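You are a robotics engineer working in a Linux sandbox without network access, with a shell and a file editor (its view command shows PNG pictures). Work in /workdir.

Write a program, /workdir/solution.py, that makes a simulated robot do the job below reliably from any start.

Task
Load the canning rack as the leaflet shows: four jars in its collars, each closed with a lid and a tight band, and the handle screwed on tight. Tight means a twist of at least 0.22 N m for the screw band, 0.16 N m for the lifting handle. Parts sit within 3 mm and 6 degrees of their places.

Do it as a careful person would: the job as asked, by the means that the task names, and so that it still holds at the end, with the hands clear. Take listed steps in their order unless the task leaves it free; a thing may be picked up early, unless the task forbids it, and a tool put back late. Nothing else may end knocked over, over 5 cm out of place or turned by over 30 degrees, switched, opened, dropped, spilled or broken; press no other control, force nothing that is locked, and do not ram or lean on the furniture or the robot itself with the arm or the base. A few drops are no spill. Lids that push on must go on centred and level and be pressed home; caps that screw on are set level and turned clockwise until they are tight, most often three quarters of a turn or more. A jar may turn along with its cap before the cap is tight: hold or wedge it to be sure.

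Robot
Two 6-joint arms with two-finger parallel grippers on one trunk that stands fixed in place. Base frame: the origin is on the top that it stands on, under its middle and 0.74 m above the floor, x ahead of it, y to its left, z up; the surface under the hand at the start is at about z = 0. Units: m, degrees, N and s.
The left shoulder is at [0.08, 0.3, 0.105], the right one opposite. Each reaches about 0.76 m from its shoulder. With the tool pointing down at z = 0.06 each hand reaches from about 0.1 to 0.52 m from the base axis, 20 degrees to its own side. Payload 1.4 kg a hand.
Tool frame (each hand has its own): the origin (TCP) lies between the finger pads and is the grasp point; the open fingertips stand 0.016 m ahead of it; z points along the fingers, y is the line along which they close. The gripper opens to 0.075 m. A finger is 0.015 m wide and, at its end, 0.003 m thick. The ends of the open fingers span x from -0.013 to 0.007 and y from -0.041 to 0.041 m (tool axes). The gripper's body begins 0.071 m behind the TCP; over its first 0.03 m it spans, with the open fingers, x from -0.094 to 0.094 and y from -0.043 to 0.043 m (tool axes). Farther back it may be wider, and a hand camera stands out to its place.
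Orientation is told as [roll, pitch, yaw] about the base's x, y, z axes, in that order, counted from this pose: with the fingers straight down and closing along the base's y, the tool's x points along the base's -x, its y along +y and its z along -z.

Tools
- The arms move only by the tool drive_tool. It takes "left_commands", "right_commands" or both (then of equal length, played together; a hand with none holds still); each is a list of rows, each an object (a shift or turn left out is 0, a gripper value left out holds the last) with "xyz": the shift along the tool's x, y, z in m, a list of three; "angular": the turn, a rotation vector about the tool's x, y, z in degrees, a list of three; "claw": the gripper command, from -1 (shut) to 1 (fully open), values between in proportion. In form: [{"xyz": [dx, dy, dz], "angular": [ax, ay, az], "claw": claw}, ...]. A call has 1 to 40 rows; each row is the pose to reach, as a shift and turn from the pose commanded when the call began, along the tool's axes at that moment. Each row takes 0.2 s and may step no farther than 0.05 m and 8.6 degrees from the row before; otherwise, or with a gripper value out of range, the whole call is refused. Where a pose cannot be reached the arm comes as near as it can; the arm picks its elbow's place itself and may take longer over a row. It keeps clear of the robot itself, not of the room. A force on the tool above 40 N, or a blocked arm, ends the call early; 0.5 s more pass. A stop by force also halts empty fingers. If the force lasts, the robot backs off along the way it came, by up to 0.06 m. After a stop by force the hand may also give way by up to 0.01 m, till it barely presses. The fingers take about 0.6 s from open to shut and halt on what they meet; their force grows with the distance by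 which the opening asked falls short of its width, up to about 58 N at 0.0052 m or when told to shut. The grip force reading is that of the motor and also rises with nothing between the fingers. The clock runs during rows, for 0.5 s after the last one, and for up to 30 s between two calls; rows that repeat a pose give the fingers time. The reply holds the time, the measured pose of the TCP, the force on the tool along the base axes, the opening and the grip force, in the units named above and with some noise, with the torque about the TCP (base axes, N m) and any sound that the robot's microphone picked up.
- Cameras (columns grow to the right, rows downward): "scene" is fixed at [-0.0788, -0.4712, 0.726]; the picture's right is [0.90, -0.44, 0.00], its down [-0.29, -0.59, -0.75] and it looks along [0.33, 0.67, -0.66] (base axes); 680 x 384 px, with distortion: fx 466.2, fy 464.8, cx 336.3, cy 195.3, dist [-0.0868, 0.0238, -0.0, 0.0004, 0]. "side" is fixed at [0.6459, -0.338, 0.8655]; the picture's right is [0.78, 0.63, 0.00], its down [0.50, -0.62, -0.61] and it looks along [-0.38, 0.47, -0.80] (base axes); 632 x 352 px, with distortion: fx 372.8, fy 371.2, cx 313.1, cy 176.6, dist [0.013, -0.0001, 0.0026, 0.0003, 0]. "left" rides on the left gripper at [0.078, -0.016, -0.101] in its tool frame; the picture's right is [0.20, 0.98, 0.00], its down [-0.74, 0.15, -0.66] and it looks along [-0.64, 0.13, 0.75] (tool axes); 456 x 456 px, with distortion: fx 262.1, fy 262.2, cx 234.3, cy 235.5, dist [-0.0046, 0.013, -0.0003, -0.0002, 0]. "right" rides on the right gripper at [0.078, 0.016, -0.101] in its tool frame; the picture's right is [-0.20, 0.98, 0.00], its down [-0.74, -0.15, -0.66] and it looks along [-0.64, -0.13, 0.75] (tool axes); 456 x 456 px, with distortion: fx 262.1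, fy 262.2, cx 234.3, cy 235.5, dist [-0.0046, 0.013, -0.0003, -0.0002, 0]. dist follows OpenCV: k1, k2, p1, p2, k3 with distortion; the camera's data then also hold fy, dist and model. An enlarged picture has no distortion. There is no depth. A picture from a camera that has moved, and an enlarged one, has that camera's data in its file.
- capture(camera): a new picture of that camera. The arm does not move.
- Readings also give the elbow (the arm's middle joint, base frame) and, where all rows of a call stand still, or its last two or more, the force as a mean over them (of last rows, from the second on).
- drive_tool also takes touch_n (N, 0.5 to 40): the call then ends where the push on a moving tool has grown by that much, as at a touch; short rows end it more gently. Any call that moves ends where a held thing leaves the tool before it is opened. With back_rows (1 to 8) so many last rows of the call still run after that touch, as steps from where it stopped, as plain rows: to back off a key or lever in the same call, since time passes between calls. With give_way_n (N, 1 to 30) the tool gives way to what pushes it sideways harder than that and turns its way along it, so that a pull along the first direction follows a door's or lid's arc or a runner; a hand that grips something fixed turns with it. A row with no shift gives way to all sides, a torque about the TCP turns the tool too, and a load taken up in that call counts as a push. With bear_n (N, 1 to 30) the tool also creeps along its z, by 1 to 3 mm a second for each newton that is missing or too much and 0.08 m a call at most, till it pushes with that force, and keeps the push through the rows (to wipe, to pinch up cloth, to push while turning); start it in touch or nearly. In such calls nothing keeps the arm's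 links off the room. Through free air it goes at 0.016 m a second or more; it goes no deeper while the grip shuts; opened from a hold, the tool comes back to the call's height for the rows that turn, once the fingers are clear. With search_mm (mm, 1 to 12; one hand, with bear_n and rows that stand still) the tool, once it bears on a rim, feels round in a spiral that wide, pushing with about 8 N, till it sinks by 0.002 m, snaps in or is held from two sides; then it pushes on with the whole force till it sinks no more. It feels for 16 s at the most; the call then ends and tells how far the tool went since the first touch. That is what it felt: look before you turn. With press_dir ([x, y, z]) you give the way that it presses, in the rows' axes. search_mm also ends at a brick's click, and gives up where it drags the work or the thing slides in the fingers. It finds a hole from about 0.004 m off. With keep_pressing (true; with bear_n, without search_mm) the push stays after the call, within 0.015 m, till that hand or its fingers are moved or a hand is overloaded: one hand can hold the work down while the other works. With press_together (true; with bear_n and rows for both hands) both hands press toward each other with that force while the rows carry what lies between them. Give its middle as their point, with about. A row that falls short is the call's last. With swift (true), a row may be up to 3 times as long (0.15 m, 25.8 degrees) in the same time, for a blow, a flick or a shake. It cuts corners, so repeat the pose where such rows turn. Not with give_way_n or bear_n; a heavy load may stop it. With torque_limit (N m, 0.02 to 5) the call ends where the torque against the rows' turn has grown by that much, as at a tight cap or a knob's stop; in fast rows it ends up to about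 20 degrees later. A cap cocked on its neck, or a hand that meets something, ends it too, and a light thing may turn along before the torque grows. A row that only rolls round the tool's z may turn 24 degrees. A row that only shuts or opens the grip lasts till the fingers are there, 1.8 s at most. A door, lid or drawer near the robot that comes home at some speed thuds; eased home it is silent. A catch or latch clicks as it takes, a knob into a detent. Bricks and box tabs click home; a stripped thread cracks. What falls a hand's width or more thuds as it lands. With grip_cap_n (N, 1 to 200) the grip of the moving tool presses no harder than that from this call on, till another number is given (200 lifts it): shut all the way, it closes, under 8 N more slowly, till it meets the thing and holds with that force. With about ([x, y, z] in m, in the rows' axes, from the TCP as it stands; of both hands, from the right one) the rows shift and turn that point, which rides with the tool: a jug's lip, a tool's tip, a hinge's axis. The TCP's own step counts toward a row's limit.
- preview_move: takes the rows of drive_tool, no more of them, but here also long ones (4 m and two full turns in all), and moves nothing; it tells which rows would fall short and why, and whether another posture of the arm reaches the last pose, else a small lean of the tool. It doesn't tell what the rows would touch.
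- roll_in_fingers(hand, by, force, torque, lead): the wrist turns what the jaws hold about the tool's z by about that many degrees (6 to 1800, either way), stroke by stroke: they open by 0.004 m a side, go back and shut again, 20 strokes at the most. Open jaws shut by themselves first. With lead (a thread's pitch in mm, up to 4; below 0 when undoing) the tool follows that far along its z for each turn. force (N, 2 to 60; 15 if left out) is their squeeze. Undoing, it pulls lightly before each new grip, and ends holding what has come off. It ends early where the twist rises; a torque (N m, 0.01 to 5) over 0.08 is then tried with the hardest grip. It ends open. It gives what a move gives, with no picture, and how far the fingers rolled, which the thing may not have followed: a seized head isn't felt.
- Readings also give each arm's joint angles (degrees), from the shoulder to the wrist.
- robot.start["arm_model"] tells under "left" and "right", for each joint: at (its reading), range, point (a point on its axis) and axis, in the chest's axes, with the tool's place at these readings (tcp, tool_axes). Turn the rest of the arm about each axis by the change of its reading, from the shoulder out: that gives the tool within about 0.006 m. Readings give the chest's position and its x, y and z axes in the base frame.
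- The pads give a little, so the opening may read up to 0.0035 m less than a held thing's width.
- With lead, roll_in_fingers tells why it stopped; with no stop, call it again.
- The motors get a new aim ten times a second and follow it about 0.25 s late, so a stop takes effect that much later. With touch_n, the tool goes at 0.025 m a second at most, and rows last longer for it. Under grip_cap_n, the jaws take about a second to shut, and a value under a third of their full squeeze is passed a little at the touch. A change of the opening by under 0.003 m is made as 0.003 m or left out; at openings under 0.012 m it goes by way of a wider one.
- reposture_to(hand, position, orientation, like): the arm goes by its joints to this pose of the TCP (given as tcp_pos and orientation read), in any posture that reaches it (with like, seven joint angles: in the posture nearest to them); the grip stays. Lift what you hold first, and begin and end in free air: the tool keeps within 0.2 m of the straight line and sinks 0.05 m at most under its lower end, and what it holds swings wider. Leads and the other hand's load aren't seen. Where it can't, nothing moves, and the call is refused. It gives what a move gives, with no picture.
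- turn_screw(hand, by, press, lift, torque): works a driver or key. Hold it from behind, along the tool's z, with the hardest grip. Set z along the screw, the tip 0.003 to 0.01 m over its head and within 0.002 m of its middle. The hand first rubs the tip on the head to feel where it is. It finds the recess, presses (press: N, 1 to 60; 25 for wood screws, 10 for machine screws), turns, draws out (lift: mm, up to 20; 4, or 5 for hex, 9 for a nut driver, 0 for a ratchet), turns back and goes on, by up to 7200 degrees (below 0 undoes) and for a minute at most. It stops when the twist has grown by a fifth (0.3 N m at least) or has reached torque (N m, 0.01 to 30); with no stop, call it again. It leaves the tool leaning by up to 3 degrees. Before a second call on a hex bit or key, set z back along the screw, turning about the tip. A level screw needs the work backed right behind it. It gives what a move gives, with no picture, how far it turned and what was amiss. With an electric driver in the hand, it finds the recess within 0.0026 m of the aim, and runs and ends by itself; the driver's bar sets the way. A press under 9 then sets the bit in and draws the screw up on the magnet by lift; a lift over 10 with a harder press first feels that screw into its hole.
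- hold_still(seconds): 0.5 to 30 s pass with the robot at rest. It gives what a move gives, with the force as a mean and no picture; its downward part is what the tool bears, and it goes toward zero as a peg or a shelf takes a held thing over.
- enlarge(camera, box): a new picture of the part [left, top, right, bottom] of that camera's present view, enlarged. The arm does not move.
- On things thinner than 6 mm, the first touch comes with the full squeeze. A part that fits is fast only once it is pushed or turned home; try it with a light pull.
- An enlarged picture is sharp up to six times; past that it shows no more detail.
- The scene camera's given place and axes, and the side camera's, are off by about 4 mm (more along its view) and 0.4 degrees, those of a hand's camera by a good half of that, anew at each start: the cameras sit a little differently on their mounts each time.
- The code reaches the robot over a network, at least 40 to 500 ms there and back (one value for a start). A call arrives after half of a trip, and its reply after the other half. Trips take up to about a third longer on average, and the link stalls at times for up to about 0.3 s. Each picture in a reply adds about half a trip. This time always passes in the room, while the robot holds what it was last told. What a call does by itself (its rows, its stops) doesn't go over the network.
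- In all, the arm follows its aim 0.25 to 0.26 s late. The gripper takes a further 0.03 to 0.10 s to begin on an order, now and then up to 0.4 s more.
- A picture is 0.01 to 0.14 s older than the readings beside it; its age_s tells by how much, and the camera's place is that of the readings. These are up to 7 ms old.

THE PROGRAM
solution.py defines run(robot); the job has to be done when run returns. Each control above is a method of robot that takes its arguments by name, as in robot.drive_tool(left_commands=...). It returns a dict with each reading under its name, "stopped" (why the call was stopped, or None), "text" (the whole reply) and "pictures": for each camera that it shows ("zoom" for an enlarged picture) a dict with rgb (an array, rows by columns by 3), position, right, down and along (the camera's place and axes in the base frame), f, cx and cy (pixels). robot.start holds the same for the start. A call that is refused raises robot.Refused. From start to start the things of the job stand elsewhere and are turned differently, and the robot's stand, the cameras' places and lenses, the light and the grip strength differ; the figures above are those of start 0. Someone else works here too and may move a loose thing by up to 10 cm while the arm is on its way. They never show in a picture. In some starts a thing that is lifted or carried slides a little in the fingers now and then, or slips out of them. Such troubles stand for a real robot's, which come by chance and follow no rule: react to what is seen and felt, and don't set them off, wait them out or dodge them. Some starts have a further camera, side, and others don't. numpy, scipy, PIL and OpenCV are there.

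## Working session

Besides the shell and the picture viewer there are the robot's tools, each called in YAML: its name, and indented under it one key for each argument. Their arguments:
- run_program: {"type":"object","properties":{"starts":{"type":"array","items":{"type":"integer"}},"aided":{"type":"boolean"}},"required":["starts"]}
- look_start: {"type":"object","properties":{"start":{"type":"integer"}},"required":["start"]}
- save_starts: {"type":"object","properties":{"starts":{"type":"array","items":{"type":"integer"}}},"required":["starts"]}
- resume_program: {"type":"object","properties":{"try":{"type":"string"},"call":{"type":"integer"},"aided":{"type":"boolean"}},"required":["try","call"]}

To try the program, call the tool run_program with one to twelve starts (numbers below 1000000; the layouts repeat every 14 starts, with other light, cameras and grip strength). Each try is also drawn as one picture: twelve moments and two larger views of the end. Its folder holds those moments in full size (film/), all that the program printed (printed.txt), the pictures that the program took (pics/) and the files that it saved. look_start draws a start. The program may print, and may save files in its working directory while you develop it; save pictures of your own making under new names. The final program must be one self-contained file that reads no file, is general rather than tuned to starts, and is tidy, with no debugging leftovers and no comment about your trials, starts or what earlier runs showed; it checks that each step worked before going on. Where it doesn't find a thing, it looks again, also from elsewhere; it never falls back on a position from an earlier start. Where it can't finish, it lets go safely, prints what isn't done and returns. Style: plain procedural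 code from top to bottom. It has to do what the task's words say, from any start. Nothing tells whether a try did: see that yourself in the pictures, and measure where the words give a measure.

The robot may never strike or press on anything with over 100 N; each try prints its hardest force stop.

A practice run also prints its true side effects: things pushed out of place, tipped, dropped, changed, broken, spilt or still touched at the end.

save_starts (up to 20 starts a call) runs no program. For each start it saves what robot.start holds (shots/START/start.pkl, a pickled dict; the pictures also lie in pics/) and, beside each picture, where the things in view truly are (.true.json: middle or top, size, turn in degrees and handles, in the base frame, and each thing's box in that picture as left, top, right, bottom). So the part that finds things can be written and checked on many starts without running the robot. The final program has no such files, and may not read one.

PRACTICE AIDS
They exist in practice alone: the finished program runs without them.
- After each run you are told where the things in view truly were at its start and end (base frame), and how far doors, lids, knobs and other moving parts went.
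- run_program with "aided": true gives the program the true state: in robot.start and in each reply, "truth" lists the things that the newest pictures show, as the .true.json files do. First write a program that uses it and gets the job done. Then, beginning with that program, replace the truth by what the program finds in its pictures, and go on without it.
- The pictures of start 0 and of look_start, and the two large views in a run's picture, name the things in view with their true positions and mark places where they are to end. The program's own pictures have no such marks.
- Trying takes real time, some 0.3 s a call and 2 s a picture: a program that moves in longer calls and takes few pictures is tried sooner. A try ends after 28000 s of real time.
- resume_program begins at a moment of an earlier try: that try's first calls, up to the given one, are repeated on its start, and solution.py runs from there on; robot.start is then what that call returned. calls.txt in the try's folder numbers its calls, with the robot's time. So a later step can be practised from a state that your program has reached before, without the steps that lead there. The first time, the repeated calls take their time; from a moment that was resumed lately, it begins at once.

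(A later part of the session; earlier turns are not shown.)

```bash
cd /workdir && cat src/p0_head.py src/p1_kin.py src/p4_map.py
```

```text
"""Loads the canning rack as its leaflet shows: jars, lids, screw bands, then the lifting handle.

Units are metres and radians unless a name says otherwise. A pose is a pair (position, axes), the
axes being the columns of a rotation matrix. "Read" poses are those that the motors report; all
others are true poses, got from the read ones through a calibration on the rack's hole pattern.
"""
from itertools import combinations, product

import cv2
import numpy as np
from scipy import ndimage
from scipy.optimize import least_squares, linear_sum_assignment
from scipy.spatial import cKDTree
from scipy.spatial.transform import Rotation

# The robot.
HANDS = ("left", "right")
SIDE = {"left": 1, "right": -1}
BASE_X, BASE_Y = 0.06, 0.3
SHOULDER_OUT, SHOULDER_UP = 0.02, 0.105
UPPER_ARM, FOREARM, WRIST_LINK = 0.264, 0.25224, 0.0741
ELBOW_KINK = np.arctan2(0.06, 0.245)
WRIST_TO_TCP = np.array([0.044, 0.0, 0.1662])
JOINT_LOW = np.radians([-140, -42, 2, -88, -88, -118])  # a shoulder folded farther back falls over in its play
JOINT_HIGH = np.radians([140, 118, 175, 88, 88, 118])
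JOINT_STIFFNESS = np.array([160, 200, 160, 14, 12, 8.0])
SAG = np.radians([0, 1.3, 0.3, 0, 0, 0])  # how far each joint gives unread, per metre of reach
TOOL_DOWN = np.diag([-1.0, 1.0, -1.0])
CAMERA_PLACE = np.array([0.0782, -0.0162, -0.1006])
CAMERA_RIGHT = np.array([0.203, 0.9792, 0.0])
CAMERA_ALONG = np.array([-0.6425, 0.1331, 0.7546])
OPENING = 0.075
FEET = np.array([[BASE_X, side * BASE_Y + y, 0, 0.06] for side in (-1, 1) for y in (-0.07, 0, 0.07)])  # balls
UP = np.array([0.0, 0.0, 1.0])
FINGER_CORNERS = np.array([[x, y, z] for x, thick, z in (
    (0.007, 0.003, 0.016), (-0.008, 0.003, 0.016), (0.007, 0.031, -0.06), (-0.096, 0.031, -0.058)) for y in (0, thick)])

# The rack and its parts.
HOLE_PITCH, HOLE_ROWS = 0.01262, 12
PLATE_TOP, PLATE_HALF = 0.005, 0.085
COLLAR_OFFSET, COLLAR_INNER, COLLAR_OUTER, COLLAR_TOP = 0.0458, 0.0285, 0.031, 0.0245
BOSS_RADIUS, STUD_TOP = 0.01, 0.023
PEDESTAL_TOP = 0.024
RADIUS = {"collar": 0.033, "jar": 0.028, "lid": 0.0235, "band": 0.027, "fallen jar": 0.04}
HEIGHT = {"collar": 0.025, "jar": 0.064, "lid": 0.004, "band": 0.014, "fallen jar": 0.028}  # over the foot's middle
HANDLE_LENGTH, KNOB_MIDDLE, KNOB_RADIUS = 0.11, 0.013, 0.015
LENGTH = {"handle": HANDLE_LENGTH, "fallen jar": HEIGHT["jar"]}  # of the things that lie
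SEAT = {"collar": 0.0, "jar": 0.004, "lid": 0.066, "band": 0.057, "handle": 0.012}  # height of the foot when in place
THREAD_TRAVEL = 0.005
LEAST_SCORE = {"jar": 0.3, "lid": 0.45, "band": 0.4, "handle": 0.33, "fallen jar": 0.35}

# How each part is held: how high up on it, how far ahead of the TCP, the opening beforehand, force, width.
GRIPS = {"jar": {"height": 0.04, "ahead": 0.005, "opening": 0.075, "force": 25, "width": 0.0555},
         "lid": {"height": 0.002, "ahead": 0.0105, "opening": 0.066, "force": 12, "width": 0.0455},
         "band": {"height": 0.007, "ahead": 0.0095, "opening": 0.072, "force": 25, "width": 0.053},
         "handle": {"height": 0.037, "ahead": 0.006, "opening": 0.03, "force": 30, "width": 0.009},
         "knob": {"height": 0.097, "ahead": 0.001, "opening": 0.056, "force": 30, "width": 0.029}}
GRIPS["fallen jar"] = GRIPS["jar"]
HOVER = {"jar": 0.135, "lid": 0.118, "band": 0.118, "handle": 0.118, "fallen jar": 0.125}  # the TCP's height above it

# A part that has slipped from the fingers may land upside down.
UPTURNED = {"upturned jar": "jar", "upturned lid": "lid", "upturned band": "band"}
TURNED = {**UPTURNED, **{plain: upturned for upturned, plain in UPTURNED.items()}}
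for table in (RADIUS, HEIGHT, LEAST_SCORE, GRIPS, HOVER):
    table.update({upturned: table[plain] for upturned, plain in UPTURNED.items()})

# Each part is round about an axis. Its rims: height, radius, and the range of the cosine to the line of
# sight within which the rim shows. Its flanks: height and radius at both ends.
RIMS = {"jar": [(0.059, 0.0203, -0.3, 1), (0.064, 0.02, -1, 0), (0.064, 0.0235, -0.3, 1), (0.001, 0.0275, -1, -0.3),
                (0.005, 0.0255, -1, -0.2), (0.0575, 0.0203, -1, -0.3)],
        "fallen jar": [(0.001, 0.0275, -1, 0.3), (0.005, 0.0255, -1, 0), (0.064, 0.0235, -1, 0.3),
                       (0.0575, 0.0215, -1, 0)],
        "lid": [(0.0033, 0.0235, -1, 1), (0.0043, 0.0097, -1, 1)],
        "band": [(0.014, 0.0188, -1, 1), (0.014, 0.0259, -1, 1), (0.0, 0.027, -1, -0.3)],
        "upturned jar": [(0.058, 0.0255, -1, 1), (0.062, 0.0275, -0.3, 1), (0.002, 0.023, -1, -0.6)],
        "upturned lid": [(0.002, 0.0235, -1, 1), (0.003, 0.0195, -1, 1)],
        "upturned band": [(0.014, 0.027, -1, 1), (0.014, 0.0245, -1, 1), (0.0, 0.0188, 0, 1), (0.001, 0.027, -1, -0.3)],
        "collar": [(COLLAR_TOP, COLLAR_INNER, -1, 1), (COLLAR_TOP, COLLAR_OUTER, -1, 1)],
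        "handle": [(0.0, 0.009, -1, 0), (0.014, 0.009, -1, 0), (0.11, 0.008, -1, 0)],
        "knob": [(0.0905, 0.0147, -1, 0), (0.103, 0.0147, 0, 1), (0.11, 0.0093, -1, 1)],
        "socket": [(0.0, 0.009, -1, 0), (0.014, 0.009, -1, 0.6), (0.014, 0.005, -1, 0)]}
FLANKS = {"jar": [(0.006, 0.028, 0.046, 0.028), (0.008, 0.0255, 0.045, 0.0255), (0.049, 0.025, 0.054, 0.0215)],
          "socket": [(0.001, 0.009, 0.013, 0.009), (0.018, 0.005, 0.05, 0.005)],
          "handle": [(0.001, 0.009, 0.013, 0.009), (0.018, 0.005, 0.08, 0.005), (0.085, 0.009, 0.0905, 0.0147),
                     (0.0915, 0.0147, 0.1025, 0.0147), (0.1035, 0.0147, 0.109, 0.009)]}
FLANKS["fallen jar"] = FLANKS["jar"]
FLANKS["upturned jar"] = [(0.018, 0.028, 0.058, 0.028)]

# The colours of standing parts: the colour, the rings (radius, height) that show it, and its least share of them.
COLOURS = {"jar": [("red", [(0.014, 0.055), (0.014, 0.03)], 0.4)],
           "lid": [("gold", [(0.018, 0.004), (0.015, 0.004), (0.005, 0.004)], 0.6)],
           "band": [("gold", [(0.022, 0.014), (0.023, 0.014)], 0.45)],
           "upturned jar": [("ruddy", [(0.021, 0.059), (0.012, 0.059)], 0.5)],
           "upturned lid": [("grey", [(0.014, 0.004), (0.006, 0.004)], 0.8), ("ruddy", [(0.0218, 0.002)], 0.6)],
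           "upturned band": [("gold", [(0.0255, 0.014), (0.023, 0.005)], 0.45)]}


# ---------------------------------------------------------------- geometry and kinematics

def turn(vector):
    """The rotation matrix of a rotation vector."""
    return cv2.Rodrigues(np.array(vector, float))[0]


def turn_between(a, b):
    """The rotation vector, in base axes, that takes the axes a to the axes b."""
    return Rotation.from_matrix(b @ a.T).as_rotvec()


def unit(v):
    return v / np.linalg.norm(v, axis=-1, keepdims=True)


def wrap(angle):
    return (angle + np.pi) % (2 * np.pi) - np.pi


def at_height(point, z):
    return np.array([point[0], point[1], z])


def tool_axes(yaw, lean=0.0):
    """Fingers down and closing level; the camera looks toward yaw, and lean tips the fingers that way."""
    return turn(UP * yaw) @ turn([0, -lean, 0]) @ TOOL_DOWN


def arm_base(hand):
    return np.array([BASE_X, SIDE[hand] * BASE_Y, 0.0])


def bearing(hand, point):
    """Direction and level distance of a point from the arm's base."""
    d = point[:2] - arm_base(hand)[:2]
    return np.arctan2(d[1], d[0]), np.hypot(*d)


def forward(hand, q):
    """The TCP's pose at the joint angles q (base, shoulder, elbow, wrist pitch, wrist yaw, roll)."""
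    slopes = np.array([q[1], q[1] + q[2] - ELBOW_KINK, q[1] + q[2] + q[3]])
    lengths = np.array([UPPER_ARM, FOREARM, WRIST_LINK])
    swing = turn(UP * q[0])
    wrist = swing @ [SHOULDER_OUT + lengths @ np.sin(slopes), 0, SHOULDER_UP + lengths @ np.cos(slopes)]
    axes = swing @ turn([0, slopes[2], 0]) @ turn([q[4], 0, 0]) @ turn(UP * q[5])
    return arm_base(hand) + wrist + axes @ WRIST_TO_TCP, axes


def inverse(hand, pose):
    """Joint angles for a pose, elbow up; the elbow's is below its range where the pose is too far."""
    wrist = pose[0] - pose[1] @ WRIST_TO_TCP - arm_base(hand)
    swing = np.arctan2(wrist[1], wrist[0])
    m = turn(-UP * swing) @ pose[1]
    slope = np.arctan2(m[0, 2], m[2, 2]) % (2 * np.pi)
    out = np.hypot(wrist[0], wrist[1]) - SHOULDER_OUT - WRIST_LINK * np.sin(slope)
    up = wrist[2] - SHOULDER_UP - WRIST_LINK * np.cos(slope)
    cosine = (out ** 2 + up ** 2 - UPPER_ARM ** 2 - FOREARM ** 2) / (2 * UPPER_ARM * FOREARM)
    bend = np.arccos(np.clip(cosine, -1, 1))
    shoulder = np.arctan2(out, up) - np.arctan2(FOREARM * np.sin(bend), UPPER_ARM + FOREARM * np.cos(bend))
    elbow = bend + ELBOW_KINK if cosine < 1 else 1 - cosine
    return np.array([swing, shoulder, elbow, slope - shoulder - elbow,
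                     -np.arcsin(m[1, 2]), np.arctan2(m[1, 0], m[1, 1])])


def true_pose(hand, errors, read):
    """Where the TCP truly is at a read pose. errors: six joint offsets, the base's tilt and shift."""
    position, axes = forward(hand, inverse(hand, read) + errors[:6] + SAG * bearing(hand, read[0])[1])
    tilt = turn([errors[6], errors[7], 0])
    return arm_base(hand) + errors[8:11] + tilt @ (position - arm_base(hand)), tilt @ axes


def joints_for(arm, pose):
    """The joint readings at which the TCP is truly at this pose."""
    hand, errors = arm["hand"], arm["errors"]
    tilt = turn([errors[6], errors[7], 0]).T
    level = arm_base(hand) + tilt @ (pose[0] - arm_base(hand) - errors[8:11]), tilt @ pose[1]
    q = inverse(hand, level) - errors[:6]
    return q - SAG * bearing(hand, forward(hand, q)[0])[1]


def joint_room(q):
    """How far the tightest joint is from its end; a nearly stretched elbow counts as near its end."""
    return min(np.min(q - JOINT_LOW), np.min(JOINT_HIGH - q), (q[2] - ELBOW_KINK - np.radians(12)) / 2)


def camera_mount(hand, errors):
    """The hand camera's pose in the tool frame. errors[11:] are its shift and turn on the mount."""
    mirror = np.array([1, SIDE[hand], 1])
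    along = unit(CAMERA_ALONG * mirror)
    down = unit(np.cross(along, CAMERA_RIGHT * mirror * SIDE[hand]))
    axes = np.stack([np.cross(down, along), down, along], 1)
    return CAMERA_PLACE * mirror + errors[11:14], turn(errors[14:17]) @ axes


def compose(a, b):
    return a[0] + a[1] @ b[0], a[1] @ b[1]


def invert(a):
    return -a[1].T @ a[0], a[1].T


def read_pose(reply, hand):
    angles = Rotation.from_euler("xyz", reply[hand + "_orientation"], degrees=True)
    return np.array(reply[hand + "_tcp_pos"], float), angles.as_matrix() @ TOOL_DOWN



# ---------------------------------------------------------------- what stands where

MAP_STEP = 0.005
MAP_GRID = level_grid([0.3, 0, 0], 1.05, MAP_STEP)[100:-100]
POT_OVERHANG, POT_HEIGHT = 0.035, 0.168  # a pot's rim stands out over the patch of bench that it covers
WALL_GAP = 0.06  # a wall may stand this far beyond either end of the bench


def map_value(layer, points):
    cells = (np.asarray(points)[..., :2] - MAP_GRID[0, 0, :2]) / MAP_STEP
    return ndimage.map_coordinates(layer, np.moveaxis(cells, -1, 0), order=1, mode="nearest")


def distance_to(cells):
    return MAP_STEP * ndimage.distance_transform_edt(~cells) if cells.any() else np.ones(cells.shape)


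def bare_cells(view, colours):
    """The map's cells in which this view sees the bare bench."""
    sight = MAP_GRID - view["pose"][0]
    steep = np.hypot(sight[..., 0], sight[..., 1]) < np.tan(np.radians(66)) * view["pose"][0][2]
    return steep & lookup(view, ndimage.binary_opening(colours["wood"], iterations=2), MAP_GRID)


def draw_map(world):
    """Distances to tall and to low obstacles, and to pots.

    Tall is what lies off the bench or covers much of it; if it is on the bench and narrow, it may be a pot.
    """
    labels = ndimage.label(world["bare"])[0]
    sizes = np.bincount(labels.ravel())[labels] * world["bare"]
    bench = np.zeros(labels.shape, np.uint8)
    cv2.fillConvexPoly(bench, cv2.convexHull(np.argwhere(sizes > 0.1 * sizes.max())[:, ::-1].astype(np.int32)), 1)
    own = np.zeros(labels.shape, bool)
    for centre in [arm_base(hand) for hand in HANDS] + [np.zeros(3)]:
        own |= np.linalg.norm(MAP_GRID - centre, axis=2) < 0.13
    covered = (sizes < 40) & ~own
    if world["rack"] is None:
        covered &= bench == 0
    else:
        covered &= np.abs((MAP_GRID - world["rack"][0]) @ world["rack"][1]).max(2) > PLATE_HALF + 0.015
    to_bulk = distance_to(distance_to(~covered) > 0.06)
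    tall = covered & (to_bulk < 0.085)
    for part in world["parts"]:
        extent = 0.065 if part["kind"] == "handle" else 0.04
        near = np.linalg.norm(MAP_GRID - at_height(middle_of(part), 0), axis=2) < extent
        tall &= ~near | (to_bulk < 0.055)
        covered &= ~near | (part["kind"] == "lid")
    world["to_tall"] = distance_to(tall) - distance_to(~tall)
    world["to_low"] = distance_to(ndimage.binary_opening(covered, iterations=2))
    standing = ndimage.binary_opening(tall & (bench > 0), iterations=6)
    wide = ndimage.binary_opening(standing, np.ones((1, int(0.35 / MAP_STEP))))
    world["to_pot"] = distance_to(standing & (distance_to(wide) > 0.07)) - POT_OVERHANG
    world["walls"] = MAP_GRID[bench > 0, 1].min(initial=0) - WALL_GAP, MAP_GRID[bench > 0, 1].max(initial=0) + WALL_GAP


def middle_of(part):
    return part["place"] + part["axis"] * LENGTH.get(part["kind"], 0) / 2


def apart(a, b):
    return np.hypot(*(np.asarray(a) - b)[:2])


def over_rack(world, point, margin=0.0):
    return np.abs(((point - world["rack"][0]) @ world["rack"][1])[:2]).max() < PLATE_HALF + margin


def runs_into_rack(world, part):
    """Whether a sighting lies too near the rack to be of a loose part on the bench."""
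    middle = middle_of(part)
    if part["kind"] == "handle":
        return over_rack(world, middle, 0.007)
    return over_rack(world, middle) or min(apart(middle, collar) for collar in collar_places(world["rack"])) < 0.05


def clashes(a, b):
    """Whether two sightings must be of one and the same thing."""
    kinds = {a["kind"], b["kind"]}
    return apart(middle_of(a), middle_of(b)) < (0.04 if "handle" not in kinds or len(kinds) == 1 else 0.025)


def is_gone(view, colours, part):
    """Whether the view shows the part's place well, and no such part in it."""
    around = part["place"] + circle(0.03, 8) + UP * 0.02
    if np.linalg.norm(part["place"] - view["pose"][0]) > 0.36 or not lookup(view, ~hand_mask(view), around).all():
        return False
    if part["kind"] in LENGTH:
        along = np.linspace(0, LENGTH[part["kind"]], 8)[:, None] * part["axis"]
        return share(view, colours["wood"], part["place"], along) > 0.6
    top = circle(RADIUS[part["kind"]] - 0.005, 12) + UP * 0.8 * HEIGHT[part["kind"]]
    other = colours["wood"] | colours["grey"] if part["kind"] == "lid" else colours["wood"]
    return share(view, other, part["place"], top) > 0.8 and not has_colour(view, colours, part["kind"], part["place"])


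def colours_in(world, view):
    return colours_of(view, world["chroma"][view["hand"]])


def note_parts(world, view):
    """Bring the list of loose parts up to date with what this view shows."""
    colours = colours_in(world, view)
    parts = [part for part in world["parts"] if not is_gone(view, colours, part)]
    eye = view["pose"][0]
    sought = [kind for kind in COLOURS if UPTURNED.get(kind, kind) in left_to_do(world)
              and (kind not in UPTURNED or UPTURNED[kind] in world["lost"])]
    standing = find_round_parts(view, colours, sought)
    fallen = find_fallen_jars(view, colours, standing) if "jar" in sought else []
    for part in standing + fallen + find_handle(view, colours):
        middle = middle_of(part)
        behind_load = any(top != "collar" for top in world["load"]) and over_rack(
            world, middle + (eye - middle) * (0.07 - middle[2]) / (eye[2] - middle[2]), 0.01)
        bench_around = map_value(world["bare"] * 1.0, middle + circle(0.05, 24)).mean()
        if runs_into_rack(world, part) or behind_load or bench_around < (0.4 if part["kind"] == "lid" else 0.25):
            continue
        unusual = part["kind"] not in SEAT or (part["kind"] == "lid" and middle[2] < PEDESTAL_TOP / 2)
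        part["merit"] = part["score"] * min(1, 0.3 / np.linalg.norm(middle - eye)) * (0.85 if unusual else 1)
        if all(part["merit"] > other["merit"] for other in parts if clashes(part, other)):
            parts = [other for other in parts if not clashes(part, other)] + [part]
    world["parts"] = parts


def note_bench(world, view):
    world["bare"] |= bare_cells(view, colours_in(world, view))


def forget(world, part):
    world["parts"] = [other for other in world["parts"] if other is not part]


def slot_foot(world, slot, kind):
    return collar_places(world["rack"])[slot] + UP * SEAT[kind]


# ---------------------------------------------------------------- keeping clear

def hand_balls(hand, opening):
    """Balls (x, y, z, radius) that cover the hand, in the tool frame."""
    balls = [[x, y, -0.076, 0.017] for x in (-0.084, -0.046, -0.008) for y in (-0.032, 0, 0.032)]
    balls += [[-0.044, 0, z, 0.032] for z in (-0.11, -0.15, -0.19)]
    balls += [[0.076, -0.016 * SIDE[hand], -0.108, 0.024], [0.04, 0, -0.125, 0.02], [0.0, 0, -0.125, 0.02]]
    for part in np.linspace(0, 1, 7):
        radius = 0.002 + 0.012 * part
        for x in np.linspace(-0.006 - 0.078 * part, 0.007 - radius, 2 + int(3 * part)):
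            balls += [[x, side * (opening / 2 + radius), 0.014 - 0.072 * part, radius] for side in (-1, 1)]
    return np.array(balls)


def part_balls(part):
    """Balls that cover the underside of a part."""
    if part["kind"] == "handle":
        return np.array([[*(part["place"] + part["axis"] * along), radius] for along, radius in
                         ((0.007, 0.01), (0.03, 0.006), (0.05, 0.006), (0.07, 0.006), (0.097, 0.016))])
    across = unit(np.cross(part["axis"], [0, 1, 0.01]))
    frame = np.array([across, np.cross(part["axis"], across), part["axis"]])
    return np.c_[part["place"] + (circle(RADIUS[part["kind"]] - 0.006, 8) + UP * 0.006) @ frame, np.full(8, 0.006)]


def moved_part(pose, part):
    return {**part, "place": pose[0] + pose[1] @ part["place"], "axis": pose[1] @ part["axis"]}


def moved_balls(pose, balls):
    return np.c_[pose[0] + balls[:, :3] @ pose[1].T, balls[:, 3]]


def lowest_point(balls):
    """The height of the lowest point of the hand, the wrist and the load, from what arm_balls gives."""
    return (balls[:-8, 2] - balls[:-8, 3]).min()


def tool_balls(arm, opening=None, held=None):
    balls = hand_balls(arm["hand"], reading(arm, "gripper_width") if opening is None else opening)
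    held = held or arm["held"]
    return balls if held is None else np.r_[balls, part_balls(held)]


def arm_balls(arm, q, balls):
    """The tool's balls, then the wrist motor's, then eight for the arm's links, in the base frame."""
    hand = arm["hand"]
    position, axes = true_pose(hand, arm["errors"], forward(hand, q))
    q = q + arm["errors"][:6]
    wrist = position - axes @ WRIST_TO_TCP
    motor = wrist + axes @ turn(-UP * q[5]) @ [-0.052, 0, -0.016]
    swing = turn(UP * q[0])
    shoulder = arm_base(hand) + arm["errors"][8:11] + swing @ [SHOULDER_OUT, 0, SHOULDER_UP]
    elbow = shoulder + swing @ [np.sin(q[1]), 0, np.cos(q[1])] * UPPER_ARM
    knuckle = wrist - swing @ [np.sin(q[1:4].sum()), 0, np.cos(q[1:4].sum())] * WRIST_LINK
    links = np.r_[np.linspace(knuckle, elbow, 4), np.linspace(elbow, shoulder, 5)[1:]]
    return np.r_[moved_balls((position, axes), balls), [[*motor, 0.048]], np.c_[links, np.full(8, 0.048)]]


def other_arm(world, arm):
    return world["arms"]["left" if arm["hand"] == "right" else "right"]


def obstacles_for(world, arm, spare=None, parked=False):
    """Posts (x, y, radius, top) for all but what stands at the point spare, and the other arm's balls."""
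    posts = [[0, 0, 0.05, 1]] + [[*arm_base(hand)[:2], 0.05, 0.15] for hand in HANDS]
    for part in world["parts"]:
        if spare is not None and apart(middle_of(part), spare) < 0.025:
            continue
        if part["kind"] == "handle":
            posts += [[x, y, radius, z + radius] for x, y, z, radius in part_balls(part)]
        else:
            posts.append([*middle_of(part)[:2], RADIUS[part["kind"]], part["place"][2] + HEIGHT[part["kind"]]])
    if world["rack"] is not None:
        tall = SEAT["handle"] + HANDLE_LENGTH + THREAD_TRAVEL
        rack = [[*world["rack"][0][:2], 0.016, tall if world["handle_on"] else STUD_TOP]]
        for place, top in zip(collar_places(world["rack"]), world["load"]):
            rack += [[*place[:2], 0.046, PLATE_TOP], [*place[:2], RADIUS["collar"], HEIGHT["collar"]],
                     [*place[:2], RADIUS["jar"], SEAT[top] + HEIGHT[top]]]
        posts += [post for post in rack if spare is None or apart(post[:2], spare[:2]) > 0.02]
    other = other_arm(world, arm)
    q = joints_for(other, parking_pose(world, other)) if parked else joints_now(other)
    return np.array(posts), arm_balls(other, q, tool_balls(other))


def ball_gap(a, b):
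    return (np.linalg.norm(a[:, None, :3] - b[:, :3], axis=2) - a[:, None, 3] - b[:, 3]).min()


def outside(out, up):
    """The distance from a block, for points that far out from its side and up from its top."""
    return np.hypot(np.maximum(out, 0), np.maximum(up, 0)) + np.minimum(np.maximum(out, up), 0)


def gaps(world, obstacles, balls):
    """The least gaps to the things near by, to the tall things, to the pots, and those that hem the arm in."""
    posts, other = obstacles
    hand, radius = balls[:-8, :3], balls[:-8, 3]
    out = np.linalg.norm(hand[:, None, :2] - posts[:, :2], axis=2) - posts[:, 2]
    to_posts = outside(out, hand[:, 2:] - posts[:, 3]).min(1)
    to_low = np.maximum(map_value(world["to_low"], hand), hand[:, 2] - 0.008) + 0.005
    to_pot = outside(map_value(world["to_pot"], hand), hand[:, 2] - POT_HEIGHT)
    to_walls = np.minimum(balls[-8:, 1] - world["walls"][0], world["walls"][1] - balls[-8:, 1]) - balls[-8:, 3]
    hemmed = min(ball_gap(balls, other) - 0.015, ball_gap(balls[:-9], np.r_[balls[-4:], FEET]), to_walls.min())
    to_near, to_tall = np.minimum(to_posts, to_low), map_value(world["to_tall"], hand)
    return (to_near - radius).min(), (to_tall - radius).min(), (to_pot - radius).min(), hemmed


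def crowding(world, obstacles, balls):
    """A cost that is zero with room to spare and about four at a touch."""
    near, tall, pot, hemmed = gaps(world, obstacles, balls)
    return (4 * max(1 - near / 0.012, 0) ** 2 + 4 * max(1 - hemmed / 0.015, 0) ** 2
            + 2 * max(1 - tall / 0.04, 0) + 3 * max(1 - tall / 0.012, 0) + 2.5 * np.clip(1 - pot / 0.015, 0, 2.5))


def stance(hand, swing, radius, z, lean):
    """A pose given by the degrees that the arm swings outward, its distance from the base, height and lean."""
    direction = SIDE[hand] * np.radians(swing)
    return (arm_base(hand) + [radius * np.cos(direction), radius * np.sin(direction), z],
            tool_axes(direction, np.radians(lean)))


def drawn_in(arm, pose, radius, z):
    """The pose drawn in to at most that radius and raised to at least that height."""
    direction, distance = bearing(arm["hand"], pose[0])
    position = pose[0] - max(distance - radius, 0) * np.array([np.cos(direction), np.sin(direction), 0])
    return within_reach(arm, (at_height(position, max(position[2], z)), pose[1]))


def ways_round_rack(world, arm, pose):
    """Two lists of poses that lead round the rack to a pose, one on either side of it."""
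    centre, heading = at_height(world["rack"][0], pose[0][2]), bearing(arm["hand"], pose[0])[0]
    first, last = (np.arctan2(*(each[0] - centre)[1::-1]) for each in (tcp_pose(arm), pose))
    for sweep in (last - first) % (2 * np.pi) - np.array([0, 2 * np.pi]):
        way = []
        for angle in first + np.linspace(0, sweep, int(abs(sweep) / 0.6) + 2)[1:-1]:
            point = centre + turn(UP * angle) @ [0.15, 0, 0]
            way.append(within_reach(arm, (point, turn(UP * (bearing(arm["hand"], point)[0] - heading)) @ pose[1])))
        yield way


def go_to(world, arm, pose, opening=None):
    """Move to a pose in free air by the clearest of a few ways. Returns whether the held part was lost."""
    obstacles, balls = obstacles_for(world, arm), tool_balls(arm, opening)
    start, goal = joints_now(arm), joints_for(arm, pose)
    ways = [[goal]]
    for radius, z in ((0.3, 0.15), (0.22, 0.17)):
        first, last = (joints_for(arm, drawn_in(arm, each, radius, z)) for each in (tcp_pose(arm), pose))
        ways += [[first, goal], [last, goal], [first, last, goal]]
    lift = np.radians([0, -8, -12, 12, 0, 0])
    first, last = (np.clip(q + lift, JOINT_LOW + 0.05, JOINT_HIGH - 0.05) for q in (start, goal))
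    ways += [[first, goal], [last, goal], [first, last, goal]]
    if arm["held"]:
        ways += [[joints_for(arm, each) for each in way + [pose]] for way in ways_round_rack(world, arm, pose)]

    def cost(way):
        path = joint_path([start] + way, np.radians(4))
        places = [arm_balls(arm, q, balls) for q in path]
        lengths = [np.linalg.norm(b[:, :3] - a[:, :3], axis=1).max() for a, b in zip(places, places[1:])]
        costs = [crowding(world, obstacles, each) + 20 * max(0.085 - lowest_point(each), 0) for each in places]
        # Nothing can be got out from between the jars, so a load had better not pass over them.
        risks = [2 * bool(arm["held"] and over_rack(world, each[-10, :3], 0.025)) for each in places[1:]]
        out_of_reach = min(map(joint_room, way)) < 0
        return np.dot(lengths, 0.5 + np.add(costs[1:], costs[:-1]) / 2 + risks) + 0.3 * max(costs) + 100 * out_of_reach

    claw = None if opening is None else claw_for(opening)
    stopped = follow(arm, min(ways, key=cost), 0.03 if arm["held"] else 0.04, claw)
    lost = arm["held"] is not None and not holds(arm)
    if stopped and not lost:
        world["failed"].append(pose)
        raise RuntimeError(f"the {arm['hand']} arm was stopped on its way ({stopped})")
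    return lost


def over_bench(world, arm, pose):
    """Whether the hand at this pose is well clear of the walls and of all else that is tall."""
    balls = arm_balls(arm, joints_for(arm, pose), tool_balls(arm))[:-8]
    return (map_value(world["to_tall"], balls[:, :3]) - balls[:, 3]).min() > 0.015


def parking_pose(world, arm):
    """The arm drawn in and swung outward as far as there is room."""
    poses = [stance(arm["hand"], swing, 0.16, 0.17, 10) for swing in (80, 65, 50, 35, 20, 0)]
    return next((pose for pose in poses if over_bench(world, arm, pose)), poses[-1])


def park(world, arm):
    pose = parking_pose(world, arm)
    if np.linalg.norm(tcp_pose(arm)[0] - pose[0]) > 0.05:
        go_to(world, arm, pose)


def travel(world, arm, pose, opening=None):
    """Park the other arm, then go to a pose."""
    park(world, other_arm(world, arm))
    return go_to(world, arm, pose, opening)
```

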